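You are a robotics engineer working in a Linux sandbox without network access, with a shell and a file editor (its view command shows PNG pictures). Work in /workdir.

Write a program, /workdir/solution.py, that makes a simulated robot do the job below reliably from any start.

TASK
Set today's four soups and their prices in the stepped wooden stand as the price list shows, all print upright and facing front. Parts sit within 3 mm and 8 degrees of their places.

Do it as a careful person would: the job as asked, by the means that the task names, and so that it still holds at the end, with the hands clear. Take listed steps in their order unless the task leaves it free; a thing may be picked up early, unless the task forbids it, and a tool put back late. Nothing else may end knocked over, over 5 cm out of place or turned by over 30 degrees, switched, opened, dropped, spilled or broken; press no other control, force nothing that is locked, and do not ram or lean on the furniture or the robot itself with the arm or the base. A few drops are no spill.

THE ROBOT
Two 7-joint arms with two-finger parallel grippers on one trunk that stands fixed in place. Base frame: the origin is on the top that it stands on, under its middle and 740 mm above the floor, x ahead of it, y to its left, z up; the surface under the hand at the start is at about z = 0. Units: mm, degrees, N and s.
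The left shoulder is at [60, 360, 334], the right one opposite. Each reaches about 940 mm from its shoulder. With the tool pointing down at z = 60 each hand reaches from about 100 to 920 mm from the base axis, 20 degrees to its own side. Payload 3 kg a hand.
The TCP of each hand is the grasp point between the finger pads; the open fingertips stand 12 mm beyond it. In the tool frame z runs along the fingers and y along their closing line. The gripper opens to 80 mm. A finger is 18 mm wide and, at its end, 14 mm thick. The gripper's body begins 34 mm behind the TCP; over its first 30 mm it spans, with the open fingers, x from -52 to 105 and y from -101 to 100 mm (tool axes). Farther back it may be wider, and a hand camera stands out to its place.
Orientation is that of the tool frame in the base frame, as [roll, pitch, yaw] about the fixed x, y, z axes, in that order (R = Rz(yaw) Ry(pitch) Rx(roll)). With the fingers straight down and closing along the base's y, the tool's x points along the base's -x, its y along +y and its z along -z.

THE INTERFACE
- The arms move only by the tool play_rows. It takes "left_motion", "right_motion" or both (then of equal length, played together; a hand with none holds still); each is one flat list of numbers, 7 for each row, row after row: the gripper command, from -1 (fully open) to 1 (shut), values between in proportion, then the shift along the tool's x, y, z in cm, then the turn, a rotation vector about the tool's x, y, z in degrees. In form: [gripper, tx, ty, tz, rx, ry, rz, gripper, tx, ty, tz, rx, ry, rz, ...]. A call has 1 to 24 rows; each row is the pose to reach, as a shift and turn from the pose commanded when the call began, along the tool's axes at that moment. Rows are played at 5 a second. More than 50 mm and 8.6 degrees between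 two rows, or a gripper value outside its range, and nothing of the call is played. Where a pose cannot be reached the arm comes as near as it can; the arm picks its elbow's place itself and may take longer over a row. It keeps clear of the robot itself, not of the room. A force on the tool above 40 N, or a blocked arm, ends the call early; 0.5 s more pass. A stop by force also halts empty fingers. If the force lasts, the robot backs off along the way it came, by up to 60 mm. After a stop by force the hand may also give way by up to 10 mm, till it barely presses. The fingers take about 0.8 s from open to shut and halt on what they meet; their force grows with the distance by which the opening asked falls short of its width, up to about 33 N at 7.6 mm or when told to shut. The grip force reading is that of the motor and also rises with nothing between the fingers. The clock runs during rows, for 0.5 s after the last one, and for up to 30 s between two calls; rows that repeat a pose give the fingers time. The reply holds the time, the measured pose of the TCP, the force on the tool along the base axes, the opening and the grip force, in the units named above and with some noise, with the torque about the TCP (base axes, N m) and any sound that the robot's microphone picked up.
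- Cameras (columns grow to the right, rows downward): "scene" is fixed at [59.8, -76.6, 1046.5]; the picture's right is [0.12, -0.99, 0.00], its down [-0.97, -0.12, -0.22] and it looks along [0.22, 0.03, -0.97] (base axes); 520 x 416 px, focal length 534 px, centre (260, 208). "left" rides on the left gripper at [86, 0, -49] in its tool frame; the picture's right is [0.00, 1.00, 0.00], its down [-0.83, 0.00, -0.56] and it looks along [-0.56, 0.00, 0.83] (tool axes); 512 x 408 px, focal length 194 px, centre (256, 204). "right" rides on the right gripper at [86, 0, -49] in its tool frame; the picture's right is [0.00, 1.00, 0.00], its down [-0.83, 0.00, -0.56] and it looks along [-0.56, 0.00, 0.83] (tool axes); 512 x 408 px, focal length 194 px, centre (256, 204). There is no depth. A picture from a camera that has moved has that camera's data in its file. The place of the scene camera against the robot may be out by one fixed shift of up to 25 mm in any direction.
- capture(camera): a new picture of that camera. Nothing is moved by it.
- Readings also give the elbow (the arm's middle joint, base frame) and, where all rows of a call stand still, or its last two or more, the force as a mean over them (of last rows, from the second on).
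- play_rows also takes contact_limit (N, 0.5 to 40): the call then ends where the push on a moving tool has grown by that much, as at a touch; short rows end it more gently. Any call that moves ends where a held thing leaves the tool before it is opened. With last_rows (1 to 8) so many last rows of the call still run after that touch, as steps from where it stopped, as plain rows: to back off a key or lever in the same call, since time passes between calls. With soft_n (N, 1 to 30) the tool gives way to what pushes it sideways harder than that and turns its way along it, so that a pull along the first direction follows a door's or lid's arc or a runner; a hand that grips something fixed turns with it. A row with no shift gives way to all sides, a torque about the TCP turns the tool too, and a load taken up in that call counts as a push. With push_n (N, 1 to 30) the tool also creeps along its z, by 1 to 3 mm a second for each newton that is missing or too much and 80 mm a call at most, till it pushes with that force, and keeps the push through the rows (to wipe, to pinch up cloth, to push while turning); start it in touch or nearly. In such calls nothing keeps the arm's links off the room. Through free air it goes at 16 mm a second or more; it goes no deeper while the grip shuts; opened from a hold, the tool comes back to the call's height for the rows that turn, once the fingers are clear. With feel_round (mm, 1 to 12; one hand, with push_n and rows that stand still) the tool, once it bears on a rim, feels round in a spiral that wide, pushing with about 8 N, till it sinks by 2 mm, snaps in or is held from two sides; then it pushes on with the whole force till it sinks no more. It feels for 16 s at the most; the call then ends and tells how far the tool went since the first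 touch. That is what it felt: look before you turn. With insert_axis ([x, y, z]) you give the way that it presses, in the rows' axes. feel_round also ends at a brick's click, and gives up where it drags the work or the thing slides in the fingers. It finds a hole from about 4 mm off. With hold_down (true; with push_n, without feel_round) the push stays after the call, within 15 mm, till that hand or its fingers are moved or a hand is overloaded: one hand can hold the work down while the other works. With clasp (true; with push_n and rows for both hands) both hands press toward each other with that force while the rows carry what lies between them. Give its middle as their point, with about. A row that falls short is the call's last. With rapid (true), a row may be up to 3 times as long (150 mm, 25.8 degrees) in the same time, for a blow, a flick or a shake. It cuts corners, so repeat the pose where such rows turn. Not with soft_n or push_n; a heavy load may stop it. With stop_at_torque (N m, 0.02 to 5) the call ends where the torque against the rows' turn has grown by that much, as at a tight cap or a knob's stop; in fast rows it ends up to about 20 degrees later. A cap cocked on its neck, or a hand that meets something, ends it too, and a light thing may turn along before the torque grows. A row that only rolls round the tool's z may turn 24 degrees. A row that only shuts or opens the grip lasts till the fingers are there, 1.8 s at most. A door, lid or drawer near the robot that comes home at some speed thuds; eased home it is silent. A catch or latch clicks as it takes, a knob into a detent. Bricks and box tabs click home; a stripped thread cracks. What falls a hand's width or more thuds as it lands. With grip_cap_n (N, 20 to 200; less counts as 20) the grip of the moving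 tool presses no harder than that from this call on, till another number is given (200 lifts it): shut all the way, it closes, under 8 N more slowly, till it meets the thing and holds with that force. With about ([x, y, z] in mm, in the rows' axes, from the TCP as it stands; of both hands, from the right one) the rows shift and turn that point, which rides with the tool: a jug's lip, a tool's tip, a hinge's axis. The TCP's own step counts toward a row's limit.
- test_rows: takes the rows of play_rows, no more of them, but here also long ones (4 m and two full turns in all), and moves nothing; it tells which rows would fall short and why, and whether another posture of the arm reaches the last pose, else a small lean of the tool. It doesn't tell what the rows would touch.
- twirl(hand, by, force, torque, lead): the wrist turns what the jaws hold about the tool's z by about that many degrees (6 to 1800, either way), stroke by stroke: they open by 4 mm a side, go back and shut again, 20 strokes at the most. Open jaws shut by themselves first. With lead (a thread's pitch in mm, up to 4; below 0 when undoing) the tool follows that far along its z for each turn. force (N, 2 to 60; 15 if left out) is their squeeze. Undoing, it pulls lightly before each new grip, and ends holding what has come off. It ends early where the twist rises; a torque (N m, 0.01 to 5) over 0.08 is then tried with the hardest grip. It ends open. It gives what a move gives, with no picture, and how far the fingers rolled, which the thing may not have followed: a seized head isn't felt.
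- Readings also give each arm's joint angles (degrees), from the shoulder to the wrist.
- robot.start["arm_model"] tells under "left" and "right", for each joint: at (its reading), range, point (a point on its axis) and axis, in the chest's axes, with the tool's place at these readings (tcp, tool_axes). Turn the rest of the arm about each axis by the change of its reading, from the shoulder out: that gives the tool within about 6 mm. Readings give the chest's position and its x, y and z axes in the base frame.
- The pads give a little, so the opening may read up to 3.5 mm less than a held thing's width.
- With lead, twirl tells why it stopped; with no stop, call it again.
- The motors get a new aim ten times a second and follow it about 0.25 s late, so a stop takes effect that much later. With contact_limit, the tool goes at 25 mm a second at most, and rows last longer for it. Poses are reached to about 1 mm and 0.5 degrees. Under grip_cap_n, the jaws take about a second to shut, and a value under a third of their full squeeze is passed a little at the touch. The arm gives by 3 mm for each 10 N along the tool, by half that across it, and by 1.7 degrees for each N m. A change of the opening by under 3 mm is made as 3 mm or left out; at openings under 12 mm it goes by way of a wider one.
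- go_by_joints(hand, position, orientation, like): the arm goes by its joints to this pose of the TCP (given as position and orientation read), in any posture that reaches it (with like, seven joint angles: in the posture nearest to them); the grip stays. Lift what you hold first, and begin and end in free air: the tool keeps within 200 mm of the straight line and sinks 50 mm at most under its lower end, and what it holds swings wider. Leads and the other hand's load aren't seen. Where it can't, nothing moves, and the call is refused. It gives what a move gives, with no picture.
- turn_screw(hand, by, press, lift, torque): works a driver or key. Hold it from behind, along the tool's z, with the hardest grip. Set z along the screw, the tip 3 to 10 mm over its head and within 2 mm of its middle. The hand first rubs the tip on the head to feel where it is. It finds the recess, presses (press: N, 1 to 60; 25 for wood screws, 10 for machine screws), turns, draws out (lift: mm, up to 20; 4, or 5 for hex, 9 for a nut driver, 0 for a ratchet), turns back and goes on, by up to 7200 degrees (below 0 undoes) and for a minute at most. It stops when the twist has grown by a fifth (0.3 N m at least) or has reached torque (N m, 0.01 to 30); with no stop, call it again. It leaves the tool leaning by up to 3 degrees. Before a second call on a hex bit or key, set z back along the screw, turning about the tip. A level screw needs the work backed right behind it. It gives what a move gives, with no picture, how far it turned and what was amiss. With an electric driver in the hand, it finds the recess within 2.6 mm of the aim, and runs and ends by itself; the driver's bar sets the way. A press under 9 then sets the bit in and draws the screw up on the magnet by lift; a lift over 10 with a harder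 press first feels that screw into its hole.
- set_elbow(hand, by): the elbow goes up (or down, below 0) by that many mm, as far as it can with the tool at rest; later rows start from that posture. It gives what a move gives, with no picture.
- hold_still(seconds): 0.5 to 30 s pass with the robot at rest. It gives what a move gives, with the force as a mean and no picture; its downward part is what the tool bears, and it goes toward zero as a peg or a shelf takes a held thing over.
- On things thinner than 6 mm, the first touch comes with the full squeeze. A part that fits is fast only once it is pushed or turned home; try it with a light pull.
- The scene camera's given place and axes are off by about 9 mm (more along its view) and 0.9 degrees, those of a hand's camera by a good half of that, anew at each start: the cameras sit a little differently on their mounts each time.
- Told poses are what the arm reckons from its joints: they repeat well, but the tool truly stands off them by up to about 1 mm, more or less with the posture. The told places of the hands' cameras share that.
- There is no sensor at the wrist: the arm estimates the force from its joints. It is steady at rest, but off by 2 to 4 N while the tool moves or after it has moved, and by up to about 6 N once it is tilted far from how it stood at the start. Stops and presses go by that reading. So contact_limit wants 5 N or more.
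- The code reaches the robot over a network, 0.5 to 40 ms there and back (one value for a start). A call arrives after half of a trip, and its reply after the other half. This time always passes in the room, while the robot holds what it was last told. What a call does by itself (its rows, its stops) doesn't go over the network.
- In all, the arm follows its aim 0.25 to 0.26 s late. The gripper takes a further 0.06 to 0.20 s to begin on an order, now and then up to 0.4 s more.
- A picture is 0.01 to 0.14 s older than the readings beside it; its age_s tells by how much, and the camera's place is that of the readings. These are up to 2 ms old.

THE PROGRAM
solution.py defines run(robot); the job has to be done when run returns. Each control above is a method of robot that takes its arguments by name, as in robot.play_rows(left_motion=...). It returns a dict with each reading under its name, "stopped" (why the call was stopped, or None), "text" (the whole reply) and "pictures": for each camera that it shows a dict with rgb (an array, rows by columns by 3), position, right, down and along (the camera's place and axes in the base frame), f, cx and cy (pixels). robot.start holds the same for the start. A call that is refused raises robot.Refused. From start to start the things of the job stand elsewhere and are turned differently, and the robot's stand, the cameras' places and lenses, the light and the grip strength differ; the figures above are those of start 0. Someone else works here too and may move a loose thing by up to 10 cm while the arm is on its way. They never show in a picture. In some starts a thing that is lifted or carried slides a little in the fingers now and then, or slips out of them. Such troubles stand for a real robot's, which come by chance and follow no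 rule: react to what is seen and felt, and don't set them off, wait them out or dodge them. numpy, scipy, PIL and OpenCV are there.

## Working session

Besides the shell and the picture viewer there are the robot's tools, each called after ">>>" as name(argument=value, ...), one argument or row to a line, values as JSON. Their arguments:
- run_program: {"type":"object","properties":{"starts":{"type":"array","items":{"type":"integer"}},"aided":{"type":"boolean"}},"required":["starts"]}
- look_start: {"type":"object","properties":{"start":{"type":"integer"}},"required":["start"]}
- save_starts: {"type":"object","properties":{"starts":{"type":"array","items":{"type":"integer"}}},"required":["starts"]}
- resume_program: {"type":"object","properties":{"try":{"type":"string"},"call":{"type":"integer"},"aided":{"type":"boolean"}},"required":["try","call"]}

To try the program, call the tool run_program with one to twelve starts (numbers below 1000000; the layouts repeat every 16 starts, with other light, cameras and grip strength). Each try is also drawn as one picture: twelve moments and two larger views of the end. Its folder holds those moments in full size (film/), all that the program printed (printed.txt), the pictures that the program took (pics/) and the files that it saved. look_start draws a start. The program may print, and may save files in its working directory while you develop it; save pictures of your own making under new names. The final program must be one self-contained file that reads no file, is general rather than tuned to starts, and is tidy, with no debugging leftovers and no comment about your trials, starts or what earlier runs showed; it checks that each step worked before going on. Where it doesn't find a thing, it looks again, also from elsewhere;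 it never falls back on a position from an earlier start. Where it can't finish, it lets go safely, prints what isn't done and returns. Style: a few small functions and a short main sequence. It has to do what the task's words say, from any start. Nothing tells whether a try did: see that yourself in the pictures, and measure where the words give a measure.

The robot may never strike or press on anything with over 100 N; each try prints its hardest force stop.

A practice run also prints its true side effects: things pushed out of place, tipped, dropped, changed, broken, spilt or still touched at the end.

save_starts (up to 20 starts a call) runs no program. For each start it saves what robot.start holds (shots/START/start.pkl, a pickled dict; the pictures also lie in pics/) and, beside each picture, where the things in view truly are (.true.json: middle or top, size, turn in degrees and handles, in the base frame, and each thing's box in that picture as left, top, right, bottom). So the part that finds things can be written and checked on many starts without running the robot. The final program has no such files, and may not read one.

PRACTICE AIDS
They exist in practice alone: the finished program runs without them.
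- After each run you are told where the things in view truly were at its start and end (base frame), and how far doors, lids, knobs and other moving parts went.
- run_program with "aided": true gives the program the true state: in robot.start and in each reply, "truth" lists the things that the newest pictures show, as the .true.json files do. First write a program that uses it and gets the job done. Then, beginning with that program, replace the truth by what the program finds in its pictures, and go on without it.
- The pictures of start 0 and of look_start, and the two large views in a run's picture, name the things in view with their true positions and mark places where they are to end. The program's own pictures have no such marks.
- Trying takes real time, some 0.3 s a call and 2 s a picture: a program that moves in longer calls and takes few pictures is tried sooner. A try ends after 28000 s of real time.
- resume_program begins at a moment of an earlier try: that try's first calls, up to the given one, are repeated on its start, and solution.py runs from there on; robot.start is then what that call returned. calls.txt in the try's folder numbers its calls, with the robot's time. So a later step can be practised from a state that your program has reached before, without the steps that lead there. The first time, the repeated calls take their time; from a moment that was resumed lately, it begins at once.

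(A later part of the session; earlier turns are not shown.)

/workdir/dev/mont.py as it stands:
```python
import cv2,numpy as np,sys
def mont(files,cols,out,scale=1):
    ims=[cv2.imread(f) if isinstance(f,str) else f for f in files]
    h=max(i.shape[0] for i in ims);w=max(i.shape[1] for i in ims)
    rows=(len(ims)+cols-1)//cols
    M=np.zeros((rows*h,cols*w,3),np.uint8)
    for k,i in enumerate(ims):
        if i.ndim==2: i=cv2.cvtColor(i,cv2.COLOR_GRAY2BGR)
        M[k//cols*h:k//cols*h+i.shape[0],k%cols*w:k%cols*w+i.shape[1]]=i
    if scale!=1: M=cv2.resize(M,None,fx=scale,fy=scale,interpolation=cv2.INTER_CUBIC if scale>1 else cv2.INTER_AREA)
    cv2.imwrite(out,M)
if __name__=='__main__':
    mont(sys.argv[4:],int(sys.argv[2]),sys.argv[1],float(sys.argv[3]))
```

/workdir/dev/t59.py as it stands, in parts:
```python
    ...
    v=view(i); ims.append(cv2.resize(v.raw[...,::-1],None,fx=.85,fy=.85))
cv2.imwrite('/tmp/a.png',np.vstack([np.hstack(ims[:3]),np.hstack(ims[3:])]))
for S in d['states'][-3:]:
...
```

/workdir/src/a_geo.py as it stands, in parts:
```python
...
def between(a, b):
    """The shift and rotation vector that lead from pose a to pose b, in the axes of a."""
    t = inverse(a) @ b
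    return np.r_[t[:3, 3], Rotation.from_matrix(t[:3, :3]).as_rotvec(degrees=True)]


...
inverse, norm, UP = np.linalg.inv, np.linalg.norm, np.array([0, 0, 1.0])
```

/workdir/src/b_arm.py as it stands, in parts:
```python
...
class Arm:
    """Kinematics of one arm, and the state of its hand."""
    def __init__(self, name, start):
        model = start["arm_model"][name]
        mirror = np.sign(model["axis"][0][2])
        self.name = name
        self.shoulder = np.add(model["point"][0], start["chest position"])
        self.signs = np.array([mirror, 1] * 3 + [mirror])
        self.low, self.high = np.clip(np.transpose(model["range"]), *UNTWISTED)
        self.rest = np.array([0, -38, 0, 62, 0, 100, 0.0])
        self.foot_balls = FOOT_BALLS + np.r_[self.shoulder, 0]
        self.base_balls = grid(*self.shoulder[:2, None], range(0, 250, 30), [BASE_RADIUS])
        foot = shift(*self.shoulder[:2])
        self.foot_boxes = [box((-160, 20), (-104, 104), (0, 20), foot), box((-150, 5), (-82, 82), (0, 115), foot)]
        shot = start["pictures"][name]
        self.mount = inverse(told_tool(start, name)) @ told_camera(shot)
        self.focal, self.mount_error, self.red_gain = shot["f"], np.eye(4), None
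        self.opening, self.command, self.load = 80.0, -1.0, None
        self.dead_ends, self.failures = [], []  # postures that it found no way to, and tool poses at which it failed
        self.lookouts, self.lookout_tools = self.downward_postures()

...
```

```bash
cd /workdir; cat src/f_world.py src/j_handle.py
```

```text
# ------------------------------------------------------------------ what is known of the room

FAR = 1500.0
PROP_HEIGHT, STAND_HEIGHT = 52.0, STEP_TOPS[-1] - POCKET_DEPTH + 2 * BLOCK[2]


def slab(height):
    return box((-FAR, FAR), (-FAR, FAR), (-FAR, height))


def walls(far, right, left):
    """The table, the walls at its far and left edges, the neighbour's things to its right and the unseen room behind."""
    return [slab(0), box((far - 15, FAR), (-FAR, FAR), (0, FAR)), box((-FAR, FAR), (left - 15, FAR), (0, FAR)),
            box((-FAR, FAR), (-FAR, right - 90), (0, 330)), box((-FAR, -330), (-FAR, FAR), (0, FAR))]


def list_box(board):
    return box((-214, 214), (0, 314), (-170, 0), board)


class World:
    """The things found so far, and the pictures since anything was last found to have moved."""

    def __init__(self, arms):
        self.arms, self.feet = arms, [foot for arm in arms for foot in arm.foot_boxes]
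        self.stand = self.board = self.edges = None
        self.settled = False  # whether the stand's place is known
        self.headroom = 0  # for a bar that may stick out of the stand
        self.setbacks = 0  # rounds since the last progress
        self.wanted, self.placed = {}, {}  # prints and parts by step and column
        self.parts, self.clutter = [], []  # what lies about now
        self.originals, self.props = [], []  # and what did before anything was touched
        self.views = []

    def pocket(self, place):
        """The pose of a part that sits in a pocket."""
        step, column = place
        return self.stand @ shift(POCKET_X[column], POCKET_Y[step], STEP_TOPS[step] - POCKET_DEPTH + BLOCK[2])

    def contents(self, without=None):
        """The loose and the placed parts, as boxes."""
        return [part.box for part in self.parts if part is not without] \
            + [(self.pocket(place), part.half) for place, part in self.placed.items() if part is not without]

    def fit_stand(self, views):
        """The stand's pose fitted to these views, the share of its edges that agree, and the model used."""
        model = stand_model(self.contents() + [list_box(self.board)])
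        return *fit(self.stand, [3, 3, 0, 0, 0, 1], views, model, [3, 2]), model

    def screens(self, without=None):
        """The boxes that can block a view."""
        return MAST_BOXES + self.feet + self.contents(without) + (stand_boxes(self.stand) + [list_box(self.board)] if self.edges else [])

    def obstacles(self, without=None):
        return walls(*self.edges) + self.screens(without) + self.clutter

    def hazards(self):
        """What a quick move stays out of: also the space into which someone may have moved things."""
        if not self.edges:
            return walls(695, -560, 545) + MAST_BOXES + [slab(250), box((400, FAR), (-FAR, FAR), (0, 290))]
        near_stand = box(*np.outer(STAND_HALF + 100, (-1, 1)), (0, STAND_HEIGHT + self.headroom), self.stand)
        return walls(*self.edges) + self.screens() + [slab(PROP_HEIGHT + 8), near_stand]

    def begun(self):
        return any(part.handled for part in self.originals)

    def lacks(self, bar):
        """Whether bars, or blocks, are not accounted for."""
        kinds = [part.bar for part in self.parts + list(self.placed.values())]
        return kinds.count(bar) < [part.bar for part in self.originals].count(bar) \
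            or any(bar == (place[1] == 0) for place in set(self.wanted) - set(self.placed) - set(match(self)))

    def forget(self, part):
        self.parts = [other for other in self.parts if other is not part]
        self.placed = {place: other for place, other in self.placed.items() if other is not part}

    def check_stand(self, view):
        """Make sure that the stand is still in its place, if this view shows enough of it."""
        spots = np.array([self.pocket(place) @ shift(z=POCKET_DEPTH - BLOCK[2]) for place in self.wanted])
        if (view.sharpness(rectangles(spots, BLOCK[:2]), MAST_BOXES + stand_boxes(self.stand)) > 0.4).sum() > 3:
            stand, share, model = self.fit_stand([view])
            rim = model(view, stand)[0][1]
            inner, outer = (view.sample(view.green, view.project(apply(stand, rim[:, 0] + np.cross(rim[:, 1], side * UP))))
                            for side in (-4, 4))
            miscoloured = (inner > 0.3).sum() + (outer < -0.8).sum() > 0.15 * len(rim) + 1.5
            if share < (0.55 if miscoloured else 0.25):
                raise Misfit("the stand has been moved")

    def measure_table(self):
        bare = cv2.morphologyEx(np.uint8(bare_chart(self.views, [0]) > 0.5), cv2.MORPH_OPEN, np.ones((9, 9)))
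        pieces, _ = ndimage.label(bare)
        x, y = CELLS[(pieces > 0) & (np.bincount(pieces.ravel())[pieces] > 10000)].T
        self.edges = np.percentile(x, 99.9), *np.percentile(y, [0.05, 99.95])

    def table_cells(self):
        far, right, left = self.edges
        return covered([box((-50, far), (right, left), (0, 1))], -8)

    def unexplained(self):
        """The cells of the table that are neither bare nor under something known."""
        cells = (bare_chart(self.views, (3, 13)) < 0.5) & ~covered(self.screens(), 6)
        for arm in self.arms:
            cells &= norm(CELLS - arm.shoulder[:2], axis=2) > FOOT_BALLS[0, 3] + 6
        return cv2.morphologyEx(np.uint8(cells & self.table_cells()), cv2.MORPH_OPEN, np.ones((4, 4))) > 0


def tiles(cells, size):
    """For each square of a grid that holds some of these cells, the least and the greatest of them."""
    spots = CELLS[cells]
    _, tile = np.unique(spots // size, axis=0, return_inverse=True)
    return [(spots[tile == i].min(0) - 1, spots[tile == i].max(0) + 1) for i in np.unique(tile)]


# ------------------------------------------------------------------ handling

@contextlib.contextmanager
def visit(rig, arm, approach):
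    """Hover over a site, and be above it again afterwards; an approach that goes wrong is not tried again."""
    planned = approach.way[0]
    try:
        rig.travel(arm, approach.posture)
        try:
            yield
        finally:
            for tool in approach.way[1:]:
                if tool[2, 3] > rig.tool(arm)[2, 3] + 3:
                    rig.slide(arm, tool, 15)
    except (NoWay, Misfit):
        arm.failures.append(planned)
        raise


def lower(rig, arm, tools, short=0.0):
    """Go down along these poses until a touch, which may come up to short before the last one."""
    for tool in tools:
        if not rig.can_slide(arm, tool):
            raise NoWay(f"the {arm.name} arm cannot go down here")
        if rig.slide(arm, tool, 3 if tool is tools[-1] else 12, contact_limit=TOUCH) and rig.tool(arm)[2, 3] > tools[-1][2, 3] + short + 1.5:
            raise Misfit("the hand met something on its way down")


def let_go(rig, arm, opening):
    arm.load = None
    rig.grip(arm, opening)


def take(rig, move):
    """Grip a part where a last picture shows it, and lift it."""
    world, arm, grasp, part = rig.world, move.arm, move.grasp, move.grasp.part
    rig.grip(arm, move.pick.opening)
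    with visit(rig, arm, move.pick):
        seen = copy.copy(part)
        if part in world.parts and not part.stray:
            share = seen.settle([rig.picture(arm)], world.screens(part))
            note("take", share, between(part.pose, seen.pose)[[0, 1, 5]], rig.joints(arm).round())
            if share < 0.45 or not coincide(part.pose, seen.pose):
                raise Misfit("a part is no longer where it was")
        way = move.pick.way = [seen.pose @ inverse(part.pose) @ tool for tool in move.pick.way]
        lower(rig, arm, way[-2::-1])
        miss = between(rig.tool(arm), way[0])
        rig.grip(arm, 0)
        note("gripped", arm.opening, grasp.width, grasp.span, miss)
        part.handled, world.views = True, []
        if not grasp.width - 4 < arm.opening < grasp.span + 6 or rig.slide(arm, way[1], contact_limit=2.5 * TOUCH):
            rig.grip(arm, move.pick.opening)
            raise Misfit("the fingers did not get a part free")
        grasp.in_hand = twist(miss * (1, 0, 1, 0, 1, 0)) @ grasp.in_hand
        arm.load, part.stray = grasp, False
        part.sharp *= part.upright
        world.forget(part)


def set_down(rig, arm, put):
    """Leave the held part on the table, and see how it stands."""
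    world, part = rig.world, arm.load.part
    with visit(rig, arm, put):
        lower(rig, arm, put.way[-2:0:-1] + [shift(z=-8) @ put.way[0]], 36)
        note("set", between(put.way[0], rig.tool(arm))[:3])
        let_go(rig, arm, put.opening)
    part.pose = settled(part, put.where)
    world.parts.append(part)
    world.views = []
    above = shift(*part.pose[:2, 3], 2 * part.pose[2, 3] + 2)
    rig.look(rectangles(above, (part.half[0] + 15,) * 2)[None], gain([0], 1.1), arms=[arm])
    there = part.is_there(world.views, world.screens(part))
    part.refit(world.views, world.screens(part))
    note("stands", there, between(put.where, part.pose))
    if not there:
        raise Trouble("a part did not stay where it was set down")
    read_parts(rig, [part])


def sweep_with(rig, move):
    """Lower the held bar's end behind a part, push the part along, and come back the same way."""
    with visit(rig, move.arm, move.put):
        lower(rig, move.arm, move.put.way[-2::-1])
        rig.slide(move.arm, move.end, 12, contact_limit=TOUCH)
        rig.slide(move.arm, move.put.way[0], 12, contact_limit=TOUCH)


def look_at_stand(rig, arm):
    """Take a picture from where the hand is, and correct the stand's place by it."""
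    world, view = rig.world, rig.picture(arm)
    stand, share, _ = world.fit_stand([view])
    note("aim", share, between(world.stand, stand)[[0, 1, 5]])
    if share > 0.6:
        world.stand = stand
    return view


def sits_askew(world, view, place):
    """Whether a picture clearly shows a part raised or tilted in its pocket."""
    part = world.placed[place]
    guesses = [world.pocket(place) @ shift(z=4.5 * abs(tilt)) @ turn(1, tilt * (4 if part.bar else 20)) for tilt in (0, 1, -1)]
    fits = [fit(guess, [2, 1, 3, 1, 4, 1], [view], part.model(world.screens(part)), [3, 2, 2]) for guess in guesses]
    seen, share = max(fits, key=lambda found: found[1] + 0.15 * (found is fits[0]))
    note("seated", *[np.r_[f[1] * 100, between(world.pocket(place), f[0])[[0, 2, 4]]] for f in fits])
    miss = np.abs(between(world.pocket(place), seen))
    return share > 0.6 and (miss[4] > 2.2 if part.bar else miss[2] > 5 and miss[4] > 12)


def insert(rig, arm, put, place):
    """Seat the held part in its pocket, by feel if it meets the rim, and see that it sits there."""
    world, grasp = rig.world, arm.load

    def seat(height=0.0):
        return shift(z=height) @ world.pocket(place) @ inverse(grasp.in_hand)

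    def height():
        return rig.tool(arm)[2, 3] - seat()[2, 3]

    with visit(rig, arm, put):
        look_at_stand(rig, arm)
        put.way = [seat() @ inverse(put.way[0]) @ tool for tool in put.way]
        lower(rig, arm, put.way[-2:0:-1] + [seat(POCKET_DEPTH + 5)])
        look_at_stand(rig, arm)
        lower(rig, arm, [seat(POCKET_DEPTH + 3), seat(-3)], POCKET_DEPTH + 9)
        note("insert", between(world.pocket(place), rig.tool(arm) @ grasp.in_hand), rig.reading[arm.name + "_wrist_force"])
        if height() > 2.5:
            rig.push_down(arm, np.zeros((4, 3)), feel_round=4)
            note("felt", between(world.pocket(place), rig.tool(arm) @ grasp.in_hand), str(rig.reading["stopped"])[:80])
        if grasp.part.bar:
            rig.push_down(arm, np.outer((0, 1.3, 2.5, 2.5, 1.3, 0, -1.3, -2.5, -2.5, -1.3, 0, 0), world.stand[:3, 0]))
            note("wiggled", between(world.pocket(place), rig.tool(arm) @ grasp.in_hand), str(rig.reading["stopped"])[:80])
        if height() > 4:
            raise NoWay("a part did not go into its pocket")
        let_go(rig, arm, put.opening)
        world.placed[place] = grasp.part
    if sits_askew(world, look_at_stand(rig, arm), place):
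        world.forget(grasp.part)
        raise Trouble("a part does not sit in its pocket")
    for arm in rig.arms:
        arm.dead_ends, arm.failures = [], []


def free_hands(rig):
    """Set down whatever a hand still holds."""
    for arm in rig.arms:
        for spot, yaw in itertools.product(free_spots(rig, arm.load.part) if arm.load else (), range(0, 360, 60)):
            if grasp := arm.load:
                if put := Site(rig, grasp.part, resting(spot @ turn(2, yaw), grasp.part.half, grasp.attitude)).put(arm, grasp):
                    with contextlib.suppress(NoWay):
                        set_down(rig, arm, put)
        if arm.load:
            raise Trouble("there is no room to set a part down")
```

```bash
cd /workdir; cat src/k_job.py; cat dev/hook_log.py; cat dev/t94.py
```

```text
# ------------------------------------------------------------------ the job

READABLE = 0.55  # pixels a millimetre
NEAR = 150.0  # parts farther apart are not in each other's way
PATIENCE, DETOURS = 14, 8  # rounds without progress, and moves without progress in a round


def agreement(wanted, part):
    """Above 0 where a part is seen to stand upright and to bear this print."""
    if wanted is None or not (part.upright and part.sharp[BOTTOM] and part.sharp[FRONT] > READABLE):
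        return -0.01
    return likeness(wanted, part.print) - (0.8 if part.bar else 0.976)


def match(world):
    """The loose part for each empty pocket: one whose print agrees, else one not read well yet, else none."""
    places = [place for place in world.wanted if place not in world.placed]
    scores = np.c_[np.full((len(places), len(world.parts)), -9.0), np.full((len(places),) * 2, -1.0)]
    for (row, place), (column, part) in itertools.product(enumerate(places), enumerate(world.parts)):
        if part.bar == (place[1] == 0):
            score = agreement(world.wanted[place], part)
            scores[row, column] = score + 2 if score > 0 else score if part.sharp[FRONT] < 0.7 else -9
    return {places[row]: world.parts[column] for row, column in zip(*linear_sum_assignment(scores, maximize=True))
            if column < len(world.parts)}


def will_be_hemmed_in(rig, part):
    """Whether no hand could get at a part with all pockets filled; it says so only a few times."""
    if part.warnings:
        full = rig.imagine(parts=[], placed={place: Part(BLOCK if place[1] else BAR, None) for place in rig.world.wanted})
        part.warnings = 0 if can(Site.pick, full, part, part.pose) else part.warnings - 1
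    return part.warnings > 0


def relay(rig, part, end=None, avoid=()):
    """Set a part down in the open, away from the poses to avoid; tells whether that was possible.

    If it is bound for a pose, it is left nearer to upright, and where it can be read and taken on.
    """
    site = Site(rig, part, part.pose)
    onward = [] if end is None else first(Site(rig, part, end).moves(Site.put, grasps(part, end)), 4)
    spots = [spot for spot in free_spots(rig, part) if all(norm(spot[:2, 3] - where[:2, 3]) > NEAR + part.half[0] for where in avoid)]

    def suits(target):
        if end is None:
            return True
        if turns_needed(part, target.where):
            level = settled(part, target.where)
            return plan_relay(Site(rig, part, level), ways_to_right(part, level), [shift(*level[:2, 3])], lambda _: True)
        front = rectangles(target.where @ part.faces[FRONT], part.half[::2])[None]
        return (not onward or any(target.put(move.arm, move.grasp) for move in onward)) and (
            part.sharp[FRONT] > 0.7 or any(value > 0.6 for arm in rig.arms for value, _ in rig.viewpoints(arm, front, gain([0], 1))))

    kinds = [ways_to_right(part, part.pose), grasps(part, part.pose)] * (not part.stray) + [rough_grasps(site)]
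    if move := first(filter(None, (plan_relay(site, holds, spots, suits) for holds in kinds))):
        note("relay", move.arm.name, part.pose[:3, 3], part.pose[2, :3], move.put.where[:3, 3], move.cost, move.put.cost)
        take(rig, move)
        set_down(rig, move.arm, move.put)
    return bool(move)


def movable(world, where, lowest=0):
    """The parts that may be moved for the sake of another pose: loose ones that are needed, and those from this step up."""
    for place, part in world.placed.items():
        part.pose = world.pocket(place)
    return [part for part in match(world).values() if not (part.stray or part.pose is where)] \
        + [part for place, part in world.placed.items() if place[0] >= lowest]


def rake_out(rig, part):
    """Sweep a part into the open with a bar, if no hand would get at it even with the other parts away."""
    bars = [bar for bar in movable(rig.world, part.pose) if bar.bar]
    if underside(*part.box) < 8 and not can(Site.pick, rig.imagine(parts=[], placed={}), part, settled(part, part.pose)):
        if move := first(filter(None, (plan_rake(rig, part, bar) for bar in bars))):
            note("rake", move.arm.name, part.pose[:3, 3], move.end[:3, 3] - move.put.way[0][:3, 3], move.put.where[:3, 0], move.cost, move.put.cost)
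            take(rig, move)
            sweep_with(rig, move)
            part.handled, part.pose = True, move.end @ inverse(move.put.way[0]) @ part.pose
            raise Trouble("a part has been swept out of a tight place")


def make_room(rig, where, lowest=0):
    """Move a part away from a pose that no hand gets to."""
    gaps = {part: point_gaps((where[:3, 3] + 60 * UP)[None], *stack([part.box]))[0, 0] for part in movable(rig.world, where, lowest)}
    note("room", where[:3, 3], sorted(gaps.values())[:4])
    if not any(relay(rig, part, avoid=[where]) for part in sorted(gaps, key=gaps.get)[:8] if gaps[part] < NEAR):
        raise Trouble("no hand can get at a part or a pocket")


def clear_strays(rig):
    """Bring a fallen part onto the open table; tells whether there was one."""
    strays = sorted((part for part in rig.world.parts if part.stray), key=lambda part: -part.pose[2, 3])
    while strays and not any(relay(rig, part) for part in strays):
        rake_out(rig, strays[0])
        make_room(rig, strays[0].pose)
    return bool(strays)


def deliver(rig, part, place):
    """Put a part into its pocket, if it is read and one grasp does it."""
    if move := agreement(rig.world.wanted[place], part) > 0 and plan_move(rig, part, rig.world.pocket(place)):
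        note("==", place, move.arm.name, part.pose[:2, 3], move.cost, likeness(rig.world.wanted[place], part.print))
        take(rig, move)
        insert(rig, move.arm, move.put, place)
    return bool(move)


def fill_next(rig):
    """Make a move towards filling the stand, from its lowest step up and from the mast outwards; tells if there was one."""
    world, matches = rig.world, match(rig.world)
    gap = min((place[0] for place in set(world.wanted) - set(world.placed) - set(matches) if world.setbacks < 4), default=9)
    posts = np.array([(0, 0)] + [arm.shoulder[:2] for arm in rig.arms])
    place = min(matches, key=lambda place: (place[0], norm(world.pocket(place)[:2, 3] - posts, axis=1).min()), default=None)
    if place is None or place[0] > gap:
        return False
    part, end = matches[place], world.pocket(place)
    for its, other in matches.items():
        if other is not part and will_be_hemmed_in(rig, other) and (relay(rig, other, world.pocket(its)) or rake_out(rig, other)):
            return True
    while not can(Site.put, rig, part, end):
        make_room(rig, end, place[0] + 1)
    while not (deliver(rig, part, place) or relay(rig, part, end)):
        rake_out(rig, part)
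        make_room(rig, part.pose)
    return True


def displaced_spares(world):
    """Yields the loose parts that the robot has moved or knocked, each with the pose that it came from."""
    for part in world.parts:
        kin = [other for other in world.originals if other.bar == part.bar and other not in world.placed.values()]
        original = max(kin, default=part, key=lambda other: (other is part) + agreement(other.print, part)
                       - norm(other.home[:3, 3] - part.pose[:3, 3]) / 1e5)
        distance, angle = norm(between(original.home, part.pose).reshape(2, 3), axis=1)
        if original.home[2, 2] > 0.99 and not part.upright or (distance > 25 or angle > 18) and (original.handled or part.handled or distance < 30):
            yield part, original.home


def put_back_next(rig):
    """Make a move towards putting a spare part back; tells whether there was one."""
    for part, home in displaced_spares(rig.world):
        if move := part.upright and part.sharp[BACK] and part.sharp[BOTTOM] and plan_move(rig, part, home):
            note("back", part.pose[:3, 3], home[:3, 3])
            take(rig, move)
            set_down(rig, move.arm, move.put)
        elif not relay(rig, part, home):
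            raise Trouble("no hand can get at a spare part")
        return True


def look_around(rig):
    """Find out afresh where everything is."""
    world = rig.world
    world.headroom = 35 * world.lacks(bar=True)
    if world.setbacks > 1 and len(match(world)) < len(world.wanted) - len(world.placed):
        for part in set(world.parts) - set(match(world).values()):
            part.sharp[:] = 0
    get_bearings(rig)
    if world.placed:
        inspect_stand(rig)
    survey(rig)
    find_strays(rig)
    world.headroom = 0
    world.clutter = [box(*np.transpose(tile), (0, PROP_HEIGHT)) for tile in tiles(world.unexplained(), 50)]
    if not world.begun():
        world.originals, world.props = list(world.parts), world.clutter
        for part in world.parts:
            part.home = part.pose


def work(rig):
    """Look around, then move parts as long as all goes well; tells whether the job was found done."""
    world = rig.world
    world.settled = False
    free_hands(rig)
    look_around(rig)
    counts = []
    while counts[-DETOURS:].count(len(world.placed)) < DETOURS and len(counts) < 60:
        counts.append(len(world.placed))
        full = len(world.placed) == len(world.wanted)
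        try:
            if not (clear_strays(rig) or (put_back_next(rig) if full else fill_next(rig))):
                return full and len(counts) == 1
        except NoWay:
            free_hands(rig)


def run(robot):
    rig, most = Rig(robot), 0
    rig.raise_hands()
    while rig.world.setbacks < PATIENCE:
        try:
            if work(rig):
                break
        except Trouble as trouble:
            print("Looking again:", trouble)
        rig.world.setbacks = 0 if len(rig.world.placed) > most else rig.world.setbacks + 1
        most = max(most, len(rig.world.placed))
    else:
        empty = [f"step {step + 1} pocket {column + 1}" for step, column in rig.world.wanted if (step, column) not in rig.world.placed]
        print("Not done:", ", ".join(empty) or ("putting the spare parts back" if rig.world.wanted else "reading the price list"))
    with contextlib.suppress(Trouble):
        free_hands(rig)
    for arm in rig.arms:
        with contextlib.suppress(Trouble):
            rig.rest(arm)

import pickle, time, traceback
OUT=[]; SHOTS=[]; RIG=[]; STATES=[]; CALLS=[]; CAP=[4500]
def note(tag,*a):
    f=lambda v: np.round(v,1 if np.ndim(v) else 2).tolist() if isinstance(v,(np.ndarray,float,np.floating,list)) else v
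    OUT.append('%4d %3d c%d '%(RIG[0].reading['time'],len(SHOTS),len(CALLS))+tag+' '+' '.join(str(f(v)) for v in a))
    open('notes.txt','a').write(OUT[-1]+'\n')
_run=run; _Rig=Rig
class Rig(_Rig):
    def __init__(s,*a): _Rig.__init__(s,*a); RIG.append(s)
def _init(self,*a):
    Exception.__init__(self,*a); r=RIG[0]
    note('!!'+type(self).__name__,str(a[0])[:120],*[r.tool(x)[:3,3].round().astype(int) for x in r.arms if r.tool(x)[2,3]<900],'/'.join([f.name for f in traceback.extract_stack()[-7:-1] if f.name[0] not in '<_']))
Trouble.__init__=_init
def state(w,**k):
    STATES.append(dict(k,n=len(SHOTS),stand=w.stand,clutter=w.clutter,props=w.props,placed=list(w.placed),parts=[(p.bar,p.pose,p.sharp.copy(),p.print,p.stray) for p in w.parts]))
_look_around=look_around
def look_around(rig):
    n=len(SHOTS); _look_around(rig); w=rig.world; M=match(w)
    note('survey','parts',len(w.parts),'placed',len(w.placed),'matched',len(M),'of',len(w.wanted)-len(w.placed),'clutter',len(w.clutter),'unread',sum(p.sharp[0]<=READABLE for p in w.parts),
         'lying',*[np.r_[p.pose[:3,3],p.pose[2,:3]] for p in w.parts if p.pose[2,2]<.9 or p.stray],'cpu',round(time.process_time()))
    state(w,kind='survey',first=n)
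_find_strays=find_strays
def find_strays(rig):
    state(rig.world,kind='strays',first=len(SHOTS)-len(rig.world.views)); _find_strays(rig)
_examine=examine
def examine(rig,spot,half):
    n=len(SHOTS); r=_examine(rig,spot,half); state(rig.world,kind='examine',first=n,spot=spot,bar=half is BAR,found=r and r.pose); return r
def run(robot):
    t0=time.time()
    class R:
        Refused=robot.Refused; start=robot.start
        def __getattr__(s,k):
            def f(**a):
                rig=RIG[0]; c=dict(k=k,a=a,q=[rig.joints(x) for x in rig.arms]); CALLS.append(c)
                if rig.reading['time']>CAP[0] and k=='hold_still': CAP[0]+=150; rig.world.setbacks=99; raise Trouble('time cap')
                try: r=getattr(robot,k)(**a)
                except robot.Refused as e: c['refused']=str(e); raise
                c['r']={x:v for x,v in r.items() if x!='pictures' and (x!='text' or k=='test_rows')}
                if r.get('stopped') and ('blocked' in r['stopped'] or 'passed its' in r['stopped']): note('STOP',k,r['stopped'][:100],*[r[h+'_position'] for h in('left','right')])
                if k=='capture':
                    world=rig.world; camera=a['camera']; a=[a for a in rig.arms if a.name==camera][0]
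                    SHOTS.append(dict(r['pictures'][camera],name=camera,tool=rig.tool(a),q=c['q'],opening=a.opening,truth=r.get('truth',[]),
                       load=a.load and (a.load.part.bar,a.load.in_hand,1,a.load.width),stand=world.stand,contents=world.contents(),placed=list(world.placed)))
                return r
            return f
    try:
        _run(R())
    finally:
        rig=RIG[0]; world=rig.world
        print('real',round(time.time()-t0),'cpu',round(time.process_time()),'pics',len(SHOTS))
        pickle.dump(dict(shots=SHOTS,states=STATES,calls=CALLS,start=dict(robot.start),stand=world.stand,board=world.board,edges=world.edges,clutter=world.clutter,wanted=world.wanted,
            mounts={a.name:a.mount_error for a in rig.arms},parts=[(p.bar,p.pose,p.sharp,p.print) for p in world.parts]),open('log.pkl','wb'))
# table of all hops
from ld import *
R=[]
for path in sys.argv[2:]:
    try: d,rig,w,view=exec_log(path)
    except Exception: continue
    t=0
    for n,c in enumerate(d['calls']):
        if c['k']=='go_by_joints':
            k=int(c['a']['hand']=='left'); a,b=c['q'][k],np.array(c['a']['like']); r=c.get('r')
            R.append(dict(path=path[-3:],n=n,k=k,a=a,b=b,o=c['q'][1-k],e=r and np.array(r[rig.arms[k].name+'_joint angles']),dt=r and r['time']-t,stopped=r and r['stopped'],ref=c.get('refused'),open=r and r[rig.arms[k].name+'_opening']))
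        if 'r' in c and 'time' in c['r']: t=c['r']['time']
pickle.dump((d['start'],R),open(sys.argv[1],'wb')); print(len(R))
```

```bash
cd /workdir; cat src/i_plan.py
```

```text
# ------------------------------------------------------------------ choosing how to move a part

LEAST_GAP = 2.5
CARRY_HEIGHT = STAND_HEIGHT + TRAVEL_GAP + 4  # of a part's underside
PALM = stack(hand_boxes(0)[FINGERS:])
PAD = grid((-6, 0, 6), [0], (-8, -3, 2, 7, 10.5))  # points between the pads
TILTS = 0, 12, -12, 24, -24, 35, -35, 48, -48, 58, -58


def hold(part, cost, tool, where, width, span, attitude):
    """A grasp: the fingers pass the part at an opening of span, and hold it at width or more in the pose where."""
    return SimpleNamespace(part=part, cost=cost, tool=tool, in_hand=inverse(tool) @ where, width=width, span=span,
                           attitude=pose((0, 0, 0), attitude[:3, :3]))


def grasps(part, where):
    """Yields the ways to hold a part squarely that rests in this pose, easiest first."""
    up = np.abs(where[2, :3]).argmax()
    offsets = (0,) if up == part.half.argmax() else (0, 25, -25, 42, -42, 55, -55) if part.bar else (0, 7, -7)
    options = itertools.product([axis for axis in range(3) if axis != up and part.half[axis] < 30], (0, 180), TILTS, (8, 1), offsets)
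    for cost, across, flip, tilt, depth, offset in sorted(
            (40 * (across != 1) + 2 * abs(tilt) + 8 * (8 - depth) + 2 * abs(offset), across, flip, tilt, depth, offset)
            for across, flip, tilt, depth, offset in options):
        side, width = unit(where[:3, across] * (1, 1, 0)), 2 * part.half[across]
        level = pose(where[:3, 3], np.c_[np.cross(side, -UP), side, -UP]) @ turn(2, flip)
        tips = np.abs(turn(1, tilt)[2, :3]) @ (9, 0, TIP) + LEAST_GAP + 0.2
        tool = level @ shift(offset, 0, -max(part.half[up] - depth, tips - part.half[up])) @ turn(1, tilt)
        grasp = hold(part, cost, tool, where, width, width, where)
        if abs(tilt) < 20 or box_gaps(grasp.in_hand[None, None], part.half[None], PALM) > LEAST_GAP:
            yield grasp


def rough_grasps(site):
    """Yields grasps that may close askew and let a part turn between the pads; they get it out of a tight place or a slant."""
    part, where, random = site.part, site.where, site.rig.random

    def rate(tools):
        """These tool poses centred on the part, with the part's pose, the span, the cost and the flaws of each."""
        local = inverse(where) @ tools
        aside = (local[:, :3, 3] * local[:, :3, 1] * (not part.bar, 1, 1)).sum(1)
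        local[:, :3, 3] -= aside[:, None] * local[:, :3, 1]
        tools, closing = where @ local, np.abs(local[:, :3, 1])
        tilts, rolls = np.degrees(np.arctan2(np.abs(tools[:, 2, :2]), -tools[:, 2, 2:3])).T
        slants = np.degrees(np.arccos(np.minimum(closing[:, int(part.bar):].max(1), 1)))
        along = closing[:, 0] * part.bar
        spans = (2 * closing @ part.half - along * (2 * part.half[0] - 22)) / np.sqrt(np.maximum(1 - along ** 2, 0.1))
        pads = np.clip(0.5 + (part.half - np.abs(apply(local, PAD))).min(2) / 4, 0, 1).sum(1)
        gaps = np.minimum(site.room(tools, spans + 7), box_gaps(tools[:, None] @ PALM[0], PALM[1], stack([part.box]), 9.0).min(1))
        held = np.where((part.bar | (slants < 25))[:, None, None], aligned(where, tools[:, :3, 1], tools[:, :3, 3]), where)
        flaws = np.maximum([LEAST_GAP + 0.6 - gaps, 0.5 - site.leeway(held), 4.5 - pads, spans - 64, rolls - 30, tilts - 62,
                            50 * part.bar * (along + 0.12 - closing[:, 1:].max(1))], 0).sum(0)
        costs = 2 * tilts + 6 * rolls + 3 * slants + 20 * np.maximum(10 - pads, 0) + np.abs(local[:, 0, 3]) + spans + 15 * np.maximum(7 - gaps, 0)
        return tools, held, spans, costs, flaws

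    guesses = pose(where[:3, 3], DOWN[:3, :3]) @ turn(2, random.uniform(0, 360, 4000)) \
        @ twist(random.normal(0, (4, 0, 4, 12, 25, 0), (4000, 6)))
    guesses[:, :3, 3] += np.outer(random.uniform(-0.85, 0.85, 4000), part.half[0] * where[:3, 0]) + 12 * UP
    for weights in ((1, 200), (0, 1)):  # first the easiest grasps, then any that are sound
        tools = climb(guesses, lambda some: -np.dot(weights, rate(some)[3:]), (3, 0, 3, 5, 7, 8), np.geomspace(200, 120, 22), random)
        for tool, held, span, cost, flaw in sorted(zip(*rate(tools)), key=lambda option: option[3]):
            if flaw < 0.4:
                grasp = hold(part, cost, tool, held, 2 * part.half.min(), span, aligned(held, UP, UP))
                yield grasp if clears_table(grasp) else hold(part, cost, tool, held, grasp.width, span, held)


def clears_table(grasp):
    """Whether the hand stays off the table when it sets the part down in the grasp's attitude."""
    poses, halves = stack(hand_boxes(grasp.width))
    return underside(resting(shift(), grasp.part.half, grasp.attitude) @ inverse(grasp.in_hand) @ poses, halves).min() > LEAST_GAP


def ways_up(tool, height):
    """Lines of tool poses that raise a part from this height for carrying: straight up, or out from under something."""
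    top, free = max(CARRY_HEIGHT - height, 50) - 27, shift(*27 * unit(UP - tool[2, 1] * tool[:3, 1])) @ tool
    yield [tool, free, shift(z=top) @ free]
    for x, y in np.concatenate([length * turn(2, np.arange(0, 360, 45))[:, :2, 0] for length in (50, 110)]):
        for bend in (shift(z=top), shift(x, y, 12)):
            yield [tool, free, bend @ free, shift(x, y, top) @ free]


class Site:
    """The surroundings of a pose in which a part is taken or left."""

    def __init__(self, rig, part, where):
        self.rig, self.part, self.where = rig, part, where
        self.obstacles = rig.world.obstacles(part)
        poses, halves = stack(self.obstacles)
        near = point_gaps(where[None, :3, 3], poses, halves)[0] < 230
        self.near, self.bases = (poses[near], halves[near]), np.concatenate([arm.base_balls for arm in rig.arms])

    def room(self, tools, openings):
        """The room to spare around the hand at these tool poses and openings."""
        poses, halves = stack(hand_boxes(0))
        poses, balls = np.tile(poses, (len(tools), 1, 1, 1)), np.r_[self.bases, MAST_BALLS[:10]]
        poses[:, :FINGERS, 1, 3] += np.outer(openings, (-0.5, 0.5, -0.5, 0.5))
        poses = tools[:, None] @ poses
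        return np.minimum(box_gaps(poses, halves, self.near, 9.0), (point_gaps(balls[:, :3], poses, halves) - balls[:, 3:]).min(1)).min(1)

    def admits(self, grasp):
        return self.room(grasp.tool[None], [grasp.span + 7])[0] > LEAST_GAP

    def leeway(self, poses):
        """The room to spare around the part, if the closing fingers swing it into these poses."""
        poses, half = shift(z=5) @ np.r_[[self.where], poses][:, None], self.part.half[None]
        gaps = np.array([box_gaps(poses, half, self.near, 9.0)[:, 0], point_gaps(self.bases[:, :3], poses, half).min((1, 2)) - BASE_RADIUS - 9])
        return (gaps[:, 1:] - np.minimum(gaps[:, :1] - 1.5, 1.5)).min(0)

    def lets_turn(self, held):
        return self.leeway(self.where @ twist(np.outer((0.3, 0.65, 1), between(self.where, held)))).min() > 0

    def approach(self, arm, tool, in_hand, openings):
        """How an arm gets down to this tool pose, and up again with the part; None if it can't."""
        rig, load = self.rig, [(in_hand, self.part.half)]
        gaps = self.room(np.array([tool] * len(openings)), openings)
        opening, gap = first((round(opening, 1), gap) for opening, gap in zip(openings, gaps) if gap > LEAST_GAP) or (None, None)
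        if not opening or not self.lets_turn(tool @ in_hand) or any(norm(between(tool, failed)) < 10 for failed in arm.failures):
            return None
        empty = rig.scene(arm, self.obstacles, hand_boxes(opening))
        postures, costs = rig.postures(arm, tool, empty, 8)
        if not len(postures) or rig.hand_gaps(arm, tool[None], empty)[0] <= LEAST_GAP:
            return None
        alone, high = rig.scene(arm, self.obstacles, load), rig.airspace(arm, hand_boxes(opening) + load)
        for way in ways_up(tool, underside(tool @ in_hand, self.part.half)):
            tools = np.concatenate([np.linspace(a, b, 9) for a, b in zip(way, way[1:])])[4:]
            if rig.hand_gaps(arm, tools[-1:], high)[0] <= TRAVEL_GAP or rig.hand_gaps(arm, tools, empty).min() <= LEAST_GAP:
                continue
            gaps = rig.hand_gaps(arm, tools, alone)
            for q, cost in list(zip(postures, costs))[:9:4] if gaps.min() > np.clip(gaps[0] - 1.5, -3.5, LEAST_GAP) else ():
                path = arm.follow(q, *way[1:])
                if path is not None and rig.link_gaps(arm, path, empty).min() > 8 and rig.gaps(arm, path[-1:], high)[0] > TRAVEL_GAP:
                    cost += arm.strain(path[-1]) / 3 + 12 * max(8 - gap, 0) + 4 * (openings[0] - opening) + 20 * (len(way) - 3)
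                    cost += 15 * max(12 - rig.body_gaps(arm, tool[None], empty)[0], 0)
                    return SimpleNamespace(where=self.where, way=way, posture=path[-1], opening=opening, cost=cost)

    def pick(self, arm, grasp):
        return self.approach(arm, grasp.tool, grasp.in_hand, grasp.span + np.array([16, 11, 7]))

    def put(self, arm, grasp):
        return self.approach(arm, self.where @ inverse(grasp.in_hand), grasp.in_hand, [grasp.span + 8])

    def moves(self, step, holds):
        """Yields the arms and grasps, out of these holds, with which a step (pick or put) can be done here."""
        for grasp in holds:
            if self.admits(grasp):
                for arm in self.rig.arms:
                    if approach := step(self, arm, grasp):
                        yield SimpleNamespace(arm=arm, grasp=grasp, pick=approach, cost=grasp.cost + approach.cost)


def can(step, rig, part, where):
    """The easiest plain grasp in which a step (pick or put) can be done with a part in this pose; None if there is none."""
    return first(Site(rig, part, where).moves(step, grasps(part, where)))


def plan_move(rig, part, end):
    """The easiest way to carry a part to a pose in one plain grasp; None if there is none."""
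    source, target, best = Site(rig, part, part.pose), Site(rig, part, end), None
    for grasp, arm in itertools.product(grasps(part, part.pose), rig.arms):
        if best and grasp.cost + 60 > best.cost:
            break
        if source.admits(grasp):
            put = target.put(arm, grasp)
            pick = put and source.pick(arm, grasp)
            if pick and not (best and best.cost < grasp.cost + pick.cost + put.cost):
                best = SimpleNamespace(arm=arm, grasp=grasp, pick=pick, put=put, cost=grasp.cost + pick.cost + put.cost)
    return best


def free_spots(rig, part):
    """Spots on the table with room around them, roomiest and nearest to the part first."""
    spots = grid(range(180, 560, 35), range(-560, 480, 35), [20])
    bases = [box((-160, BASE_RADIUS), (-104, 104), (0, 250), shift(*arm.shoulder[:2])) for arm in rig.arms]
    poses, halves = stack(rig.world.obstacles(part)[1:] + bases)
    tall = 2 * poses[:, 2, 3] - underside(poses, halves) > PROP_HEIGHT + 3
    room = (point_gaps(spots, poses, halves) - np.where(tall, 70, 25)).min(1) - part.half[0]
    costs = norm(spots - part.pose[:3, 3], axis=1) - 8 * np.minimum(room, 50)
    return [shift(*spots[i, :2]) for i in np.argsort(costs) if room[i] > -20 * part.bar]


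def turns_needed(part, where):
    """How many quarter turns about the fingers' closing line it takes to bring a part upright."""
    up = where[2, :3]
    return (1, 2 if part.bar else 1, 0 if up[2] > 0 else 2)[np.abs(up).argmax()]


def ways_to_right(part, where):
    """Yields grasps, each with an attitude nearer to upright in which it can leave the part; a block tips the last bit by itself."""
    turns = turns_needed(part, where)
    for angle, grasp, sense in itertools.product((90,) if part.bar else (60,) if turns > 1 else (86, 77), grasps(part, where), (1, -1)):
        tipped = copy.copy(grasp)
        tipped.attitude = grasp.attitude @ turn(np.abs(grasp.in_hand[1, :3]).argmax(), sense * angle)
        if turns_needed(part, tipped.attitude) < turns and clears_table(tipped):
            yield tipped


def plan_relay(site, holds, spots, suits):
    """A way to take a part from its site with one of these holds, to one of these spots that suits; None if there is none."""
    rig, part = site.rig, site.part
    moves = sorted(first(site.moves(Site.pick, holds), 8), key=lambda move: move.cost)
    for spot in spots[:40] if moves else ():
        options = []
        for yaw, move in itertools.product(range(0, 360, 60), moves):
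            target = Site(rig, part, resting(spot @ turn(2, yaw), part.half, move.grasp.attitude))
            if put := target.put(move.arm, move.grasp):
                options.append((move.cost + put.cost, target, put, move))
        for _, target, put, move in sorted(options, key=lambda option: option[0]):
            if suits(target):
                move.put = put
                return move


def sweeps(site):
    """The shifts along the table that bring a part to where a hand gets at it, best first."""
    part, level, found = site.part, settled(site.part, site.where), []
    headings = yaw_of(level) + np.arange(0, 360, 90 if part.bar else 22.5)
    for length, along in itertools.product((80, 140), turn(2, headings)[:, :3, 0]):
        poses = np.array([shift(*length * share * along) @ level for share in np.linspace(0.1, 1, 10)])
        if site.leeway(poses).min() > 0 and all(picks := [can(Site.pick, site.rig, part, where) for where in poses[[6, 9]]]):
            found.append((length + sum(pick.cost for pick in picks), length * along))
    return [sweep for _, sweep in sorted(found, key=lambda option: option[0])]


def rakings(site, move, sweep):
    """Yields the ways in which the bar held in a move can be lowered behind a part and pushed through a sweep."""
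    rig, arm, grasp, along = site.rig, move.arm, move.grasp, unit(sweep)
    leans = np.array(sorted(rig.random.normal(0, (0, 0, 0, 20, 30, 15), (400, 6)), key=norm))
    bars = pose(site.where[:3, 3], np.c_[UP, along, np.cross(UP, along)]) @ twist(leans) @ shift(BAR[0]) \
        @ turn(0, rig.random.choice((0, 180), 400)) @ turn(2, 180 * (grasp.in_hand[2, 0] > 0))
    bars[:, 2, 3] -= underside(bars, BAR) - 7
    for _ in range(60):
        bars[box_gaps(bars[:, None], BAR[None], stack([site.part.box]))[:, 0] < 7, :3, 3] -= 2 * along
    tools, scene = bars @ inverse(grasp.in_hand), rig.scene(arm, site.obstacles, hand_boxes(24) + [(grasp.in_hand, BAR)])
    free = np.min([rig.hand_gaps(arm, shift(*share * sweep) @ tools, scene) for share in (0, 0.3, 0.6, 1)], 0) > 5
    for where, lean in first(zip(bars[free], leans[free]), 25):
        if put := Site(rig, grasp.part, where).put(arm, grasp):
            end = shift(*sweep) @ put.way[0]
            path = arm.follow(put.posture, *put.way[-2::-1], end)
            if path is not None and rig.link_gaps(arm, path, scene).min() > 8:
                yield SimpleNamespace(**vars(move), put=put, end=end, total=move.cost + put.cost + 4 * norm(lean))


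def plan_rake(rig, part, bar):
    """A way to take a bar by one end, and to sweep a part into the open with its other end; None if there is none."""
    holds = (grasp for grasp in grasps(bar, bar.pose) if abs(grasp.in_hand[2, 0]) > 0.5 and grasp.in_hand[2, 3] > 31)
    moves = first(Site(rig, bar, bar.pose).moves(Site.pick, holds), 8)
    site = Site(rig.imagine(parts=[other for other in rig.world.parts if other is not bar]), part, part.pose)
    for sweep in sweeps(site)[:8] if moves else ():
        if options := [option for move in moves for option in first(rakings(site, move, sweep), 2)]:
            return min(options, key=lambda option: option.total)
```

```bash
cd /workdir/dev; cat ld.py | head -50; cat > t95.py <<'E'
from ld import *
start,R=pickle.load(open('/tmp/hops.pkl','rb'))
arms=[Arm(n,start) for n in ('right','left')]
import collections
print(len(R), collections.Counter(r['path'] for r in R).most_common(60))
print(collections.Counter((r['ref'] or '')[:140] for r in R if r['ref']).most_common(10))
print(collections.Counter((r['stopped'] or '')[:60] for r in R if r['stopped']).most_common(10))
ok=[r for r in R if r['e'] is not None and not r['stopped']]
d=np.array([np.abs(r['b']-r['a']) for r in ok]); dt=np.array([r['dt'] for r in ok]); err=np.array([np.abs(r['e']-r['b']).max() for r in ok])
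print('err pct',np.percentile(err,[50,90,99,99.5,99.9]))
import matplotlib
E
python t95.py 2>&1 | cut -c1-900 | head -40
```

```text
import sys,glob,pickle,time; sys.path.insert(0,'/workdir/dev')
import numpy as np,cv2
from mont import mont
np.set_printoptions(suppress=True,precision=2,linewidth=170)
def load_src():
    import types
    m=types.ModuleType('m'); 
    for f in sorted(glob.glob('/workdir/src/*.py')): exec(compile(open(f).read(),f,'exec'),m.__dict__)
    return m
m=load_src(); globals().update({k:v for k,v in m.__dict__.items() if not k.startswith('__')})
def data(path):
    d=pickle.load(open(path,'rb')); arms={h:Arm(h,d['start']) for h in('left','right')}; V=[]
    for s in d['log']:
        if s['name']!='scene':
            b=np.r_[MAST_BALLS,arms['left'].foot_balls,arms['right'].foot_balls]
            v=View(s,arms[s['name']],s['tool'],b); v.tag=s['tag']; v.raw=s['rgb']; V.append(v)
    return d,arms,V
def tpose(t): return shift(*t['centre'])@turn(2,t['yaw'])
def xyy(T): return np.r_[T[:3,3],np.degrees(np.arctan2(T[1,0],T[0,0]))]
def rectv(v,T,w,h,s,img=None):
    a,b=np.meshgrid((np.arange(int(w*s))+.5)/s-w/2,h/2-(np.arange(int(h*s))+.5)/s)
    p=v.project(apply(T,np.stack([a,b,0*a],-1))).astype(np.float32)
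    return cv2.remap(v.raw[...,::-1].copy() if img is None else img,p[...,0],p[...,1],cv2.INTER_CUBIC)
def cached(s):
    d,arms,V=data(f'/workdir/runs/006_start{s}/log.pkl'); T,me=pickle.load(open('/workdir/dev/cal.pkl','rb'))[s]
    for h in arms: arms[h].mount_error=me[h]
    return d,arms,V,T
def survey_log(path):
    d=pickle.load(open(path+'/log.pkl','rb'))
    class R: start=d['start']
    rig=Rig(R); w=rig.world; A={a.name:a for a in rig.arms}
    for h in A: A[h].mount_error=d['mounts'][h]
    for s in d['shots']:
        A[s['name']].opening=s['opening']
        v=View(s,A[s['name']],s['tool'],np.concatenate([MAST_BALLS]+[rig.body(a,q) for a,q in zip(rig.arms,s['q'])])); v.raw=s['rgb']; w.views.append(v)
    for a in rig.arms: a.opening=80.
    w.stand,w.board,w.edges,w.clutter,w.wanted=[d[k] for k in('stand','board','edges','clutter','wanted')]
    for bar,P,sh,pr in d['parts']:
        p=Part(BAR if bar else BLOCK,P); p.sharp,p.print=sh,pr; w.parts.append(p)
    return d,rig,w
def draw_world(w,truth=(),bg=None):
    if bg is None: bg=bare_chart(w.views,(3,13))
    im=cv2.cvtColor(np.uint8(60+195*bg.T[::-1,::-1]).copy(),cv2.COLOR_GRAY2BGR)
    px=lambda p:np.int32(np.c_[799-(p[:,1]+800)/2,449-(p[:,0]+100)/2])
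    def dr(b,c):
        pts=apply(b[0],b[1]*np.array(list(m.itertools.product((-1,1),repeat=3)))); cv2.polylines(im,[cv2.convexHull(px(pts))],True,c,1)
    for b in w.clutter: dr(b,(255,120,0))
    for p in w.parts:
        dr(p.box,(0,160,0)); a=px(apply(p.pose,[(0,0,0),(0,-30,0)])); cv2.line(im,tuple(map(int,a[0])),tuple(map(int,a[1])),(0,0,255))
        cv2.putText(im,'%.1f'%p.sharp[0],tuple(map(int,a[0]+(8,-6))),0,.35,(200,0,200))
8084 [('107', 1046), ('t96', 814), ('t98', 742), ('110', 580), ('121', 565), ('125', 559), ('117', 510), ('113', 497), ('t99', 451), ('t97', 385), ('123', 357), ('127', 336), ('124', 320), ('115', 293), ('120', 289), ('119', 272), ('112', 68)]
[('it found no way there; nothing moved', 308)]
[('stopped (left hand): the held thing left the tool; the comma', 3), ('stopped (right hand): the held thing left the tool; the comm', 2), ('stopped (left hand): the force on the tool passed its limit ', 1), ('stopped (left hand): the arm was blocked (arm near the robot', 1)]
err pct [ 1.06  4.19 13.88 21.83 49.36]
Traceback (most recent call last):
  File "/workdir/dev/t95.py", line 11, in <module>
    import matplotlib
ModuleNotFoundError: No module named 'matplotlib'
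```

```bash
cd /workdir/dev; cat > t95.py <<'E'
from ld import *
start,R=pickle.load(open('/tmp/hops.pkl','rb'))
arms=[Arm(n,start) for n in ('right','left')]
print(start['arm_model']['left']['range'])
prev=None
for r in R:
    r['chain']=prev is not None and prev['path']==r['path'] and prev['n']==r['n']-1 and prev['e'] is not None and prev['k']==r['k']; prev=r
ok=[r for r in R if r['e'] is not None and not r['stopped'] and r['chain']]
print(len(ok))
d=np.array([np.abs(r['e']-r['a']) for r in ok]); dt=np.array([r['dt'] for r in ok])
tool=np.array([norm(between(arms[r['k']].tool(r['a']),arms[r['k']].tool(r['b'])).reshape(2,3),axis=1) for r in ok])
im=np.full((600,1500,3),255,np.uint8)
for j,(x,s) in enumerate([(d.max(1),1.5),(tool[:,0],.6),(tool[:,1],2.5)]):
    for a,b in zip(x,dt): cv2.circle(im,(int(j*500+a*s),int(599-b*30)),1,(0,0,0),-1)
    for t in range(0,20,2): cv2.putText(im,str(t),(j*500,599-t*30),0,.4,(0,0,255))
cv2.imwrite('/tmp/a.png',im)
E
python t95.py 2>&1 | cut -c1-900 | head -40
```

```text
[[-164.0, 164.0], [-99.0, 99.0], [-164.0, 164.0], [6.0, 174.0], [-164.0, 164.0], [-33.0, 179.0], [-209.0, 119.0]]
2792
```

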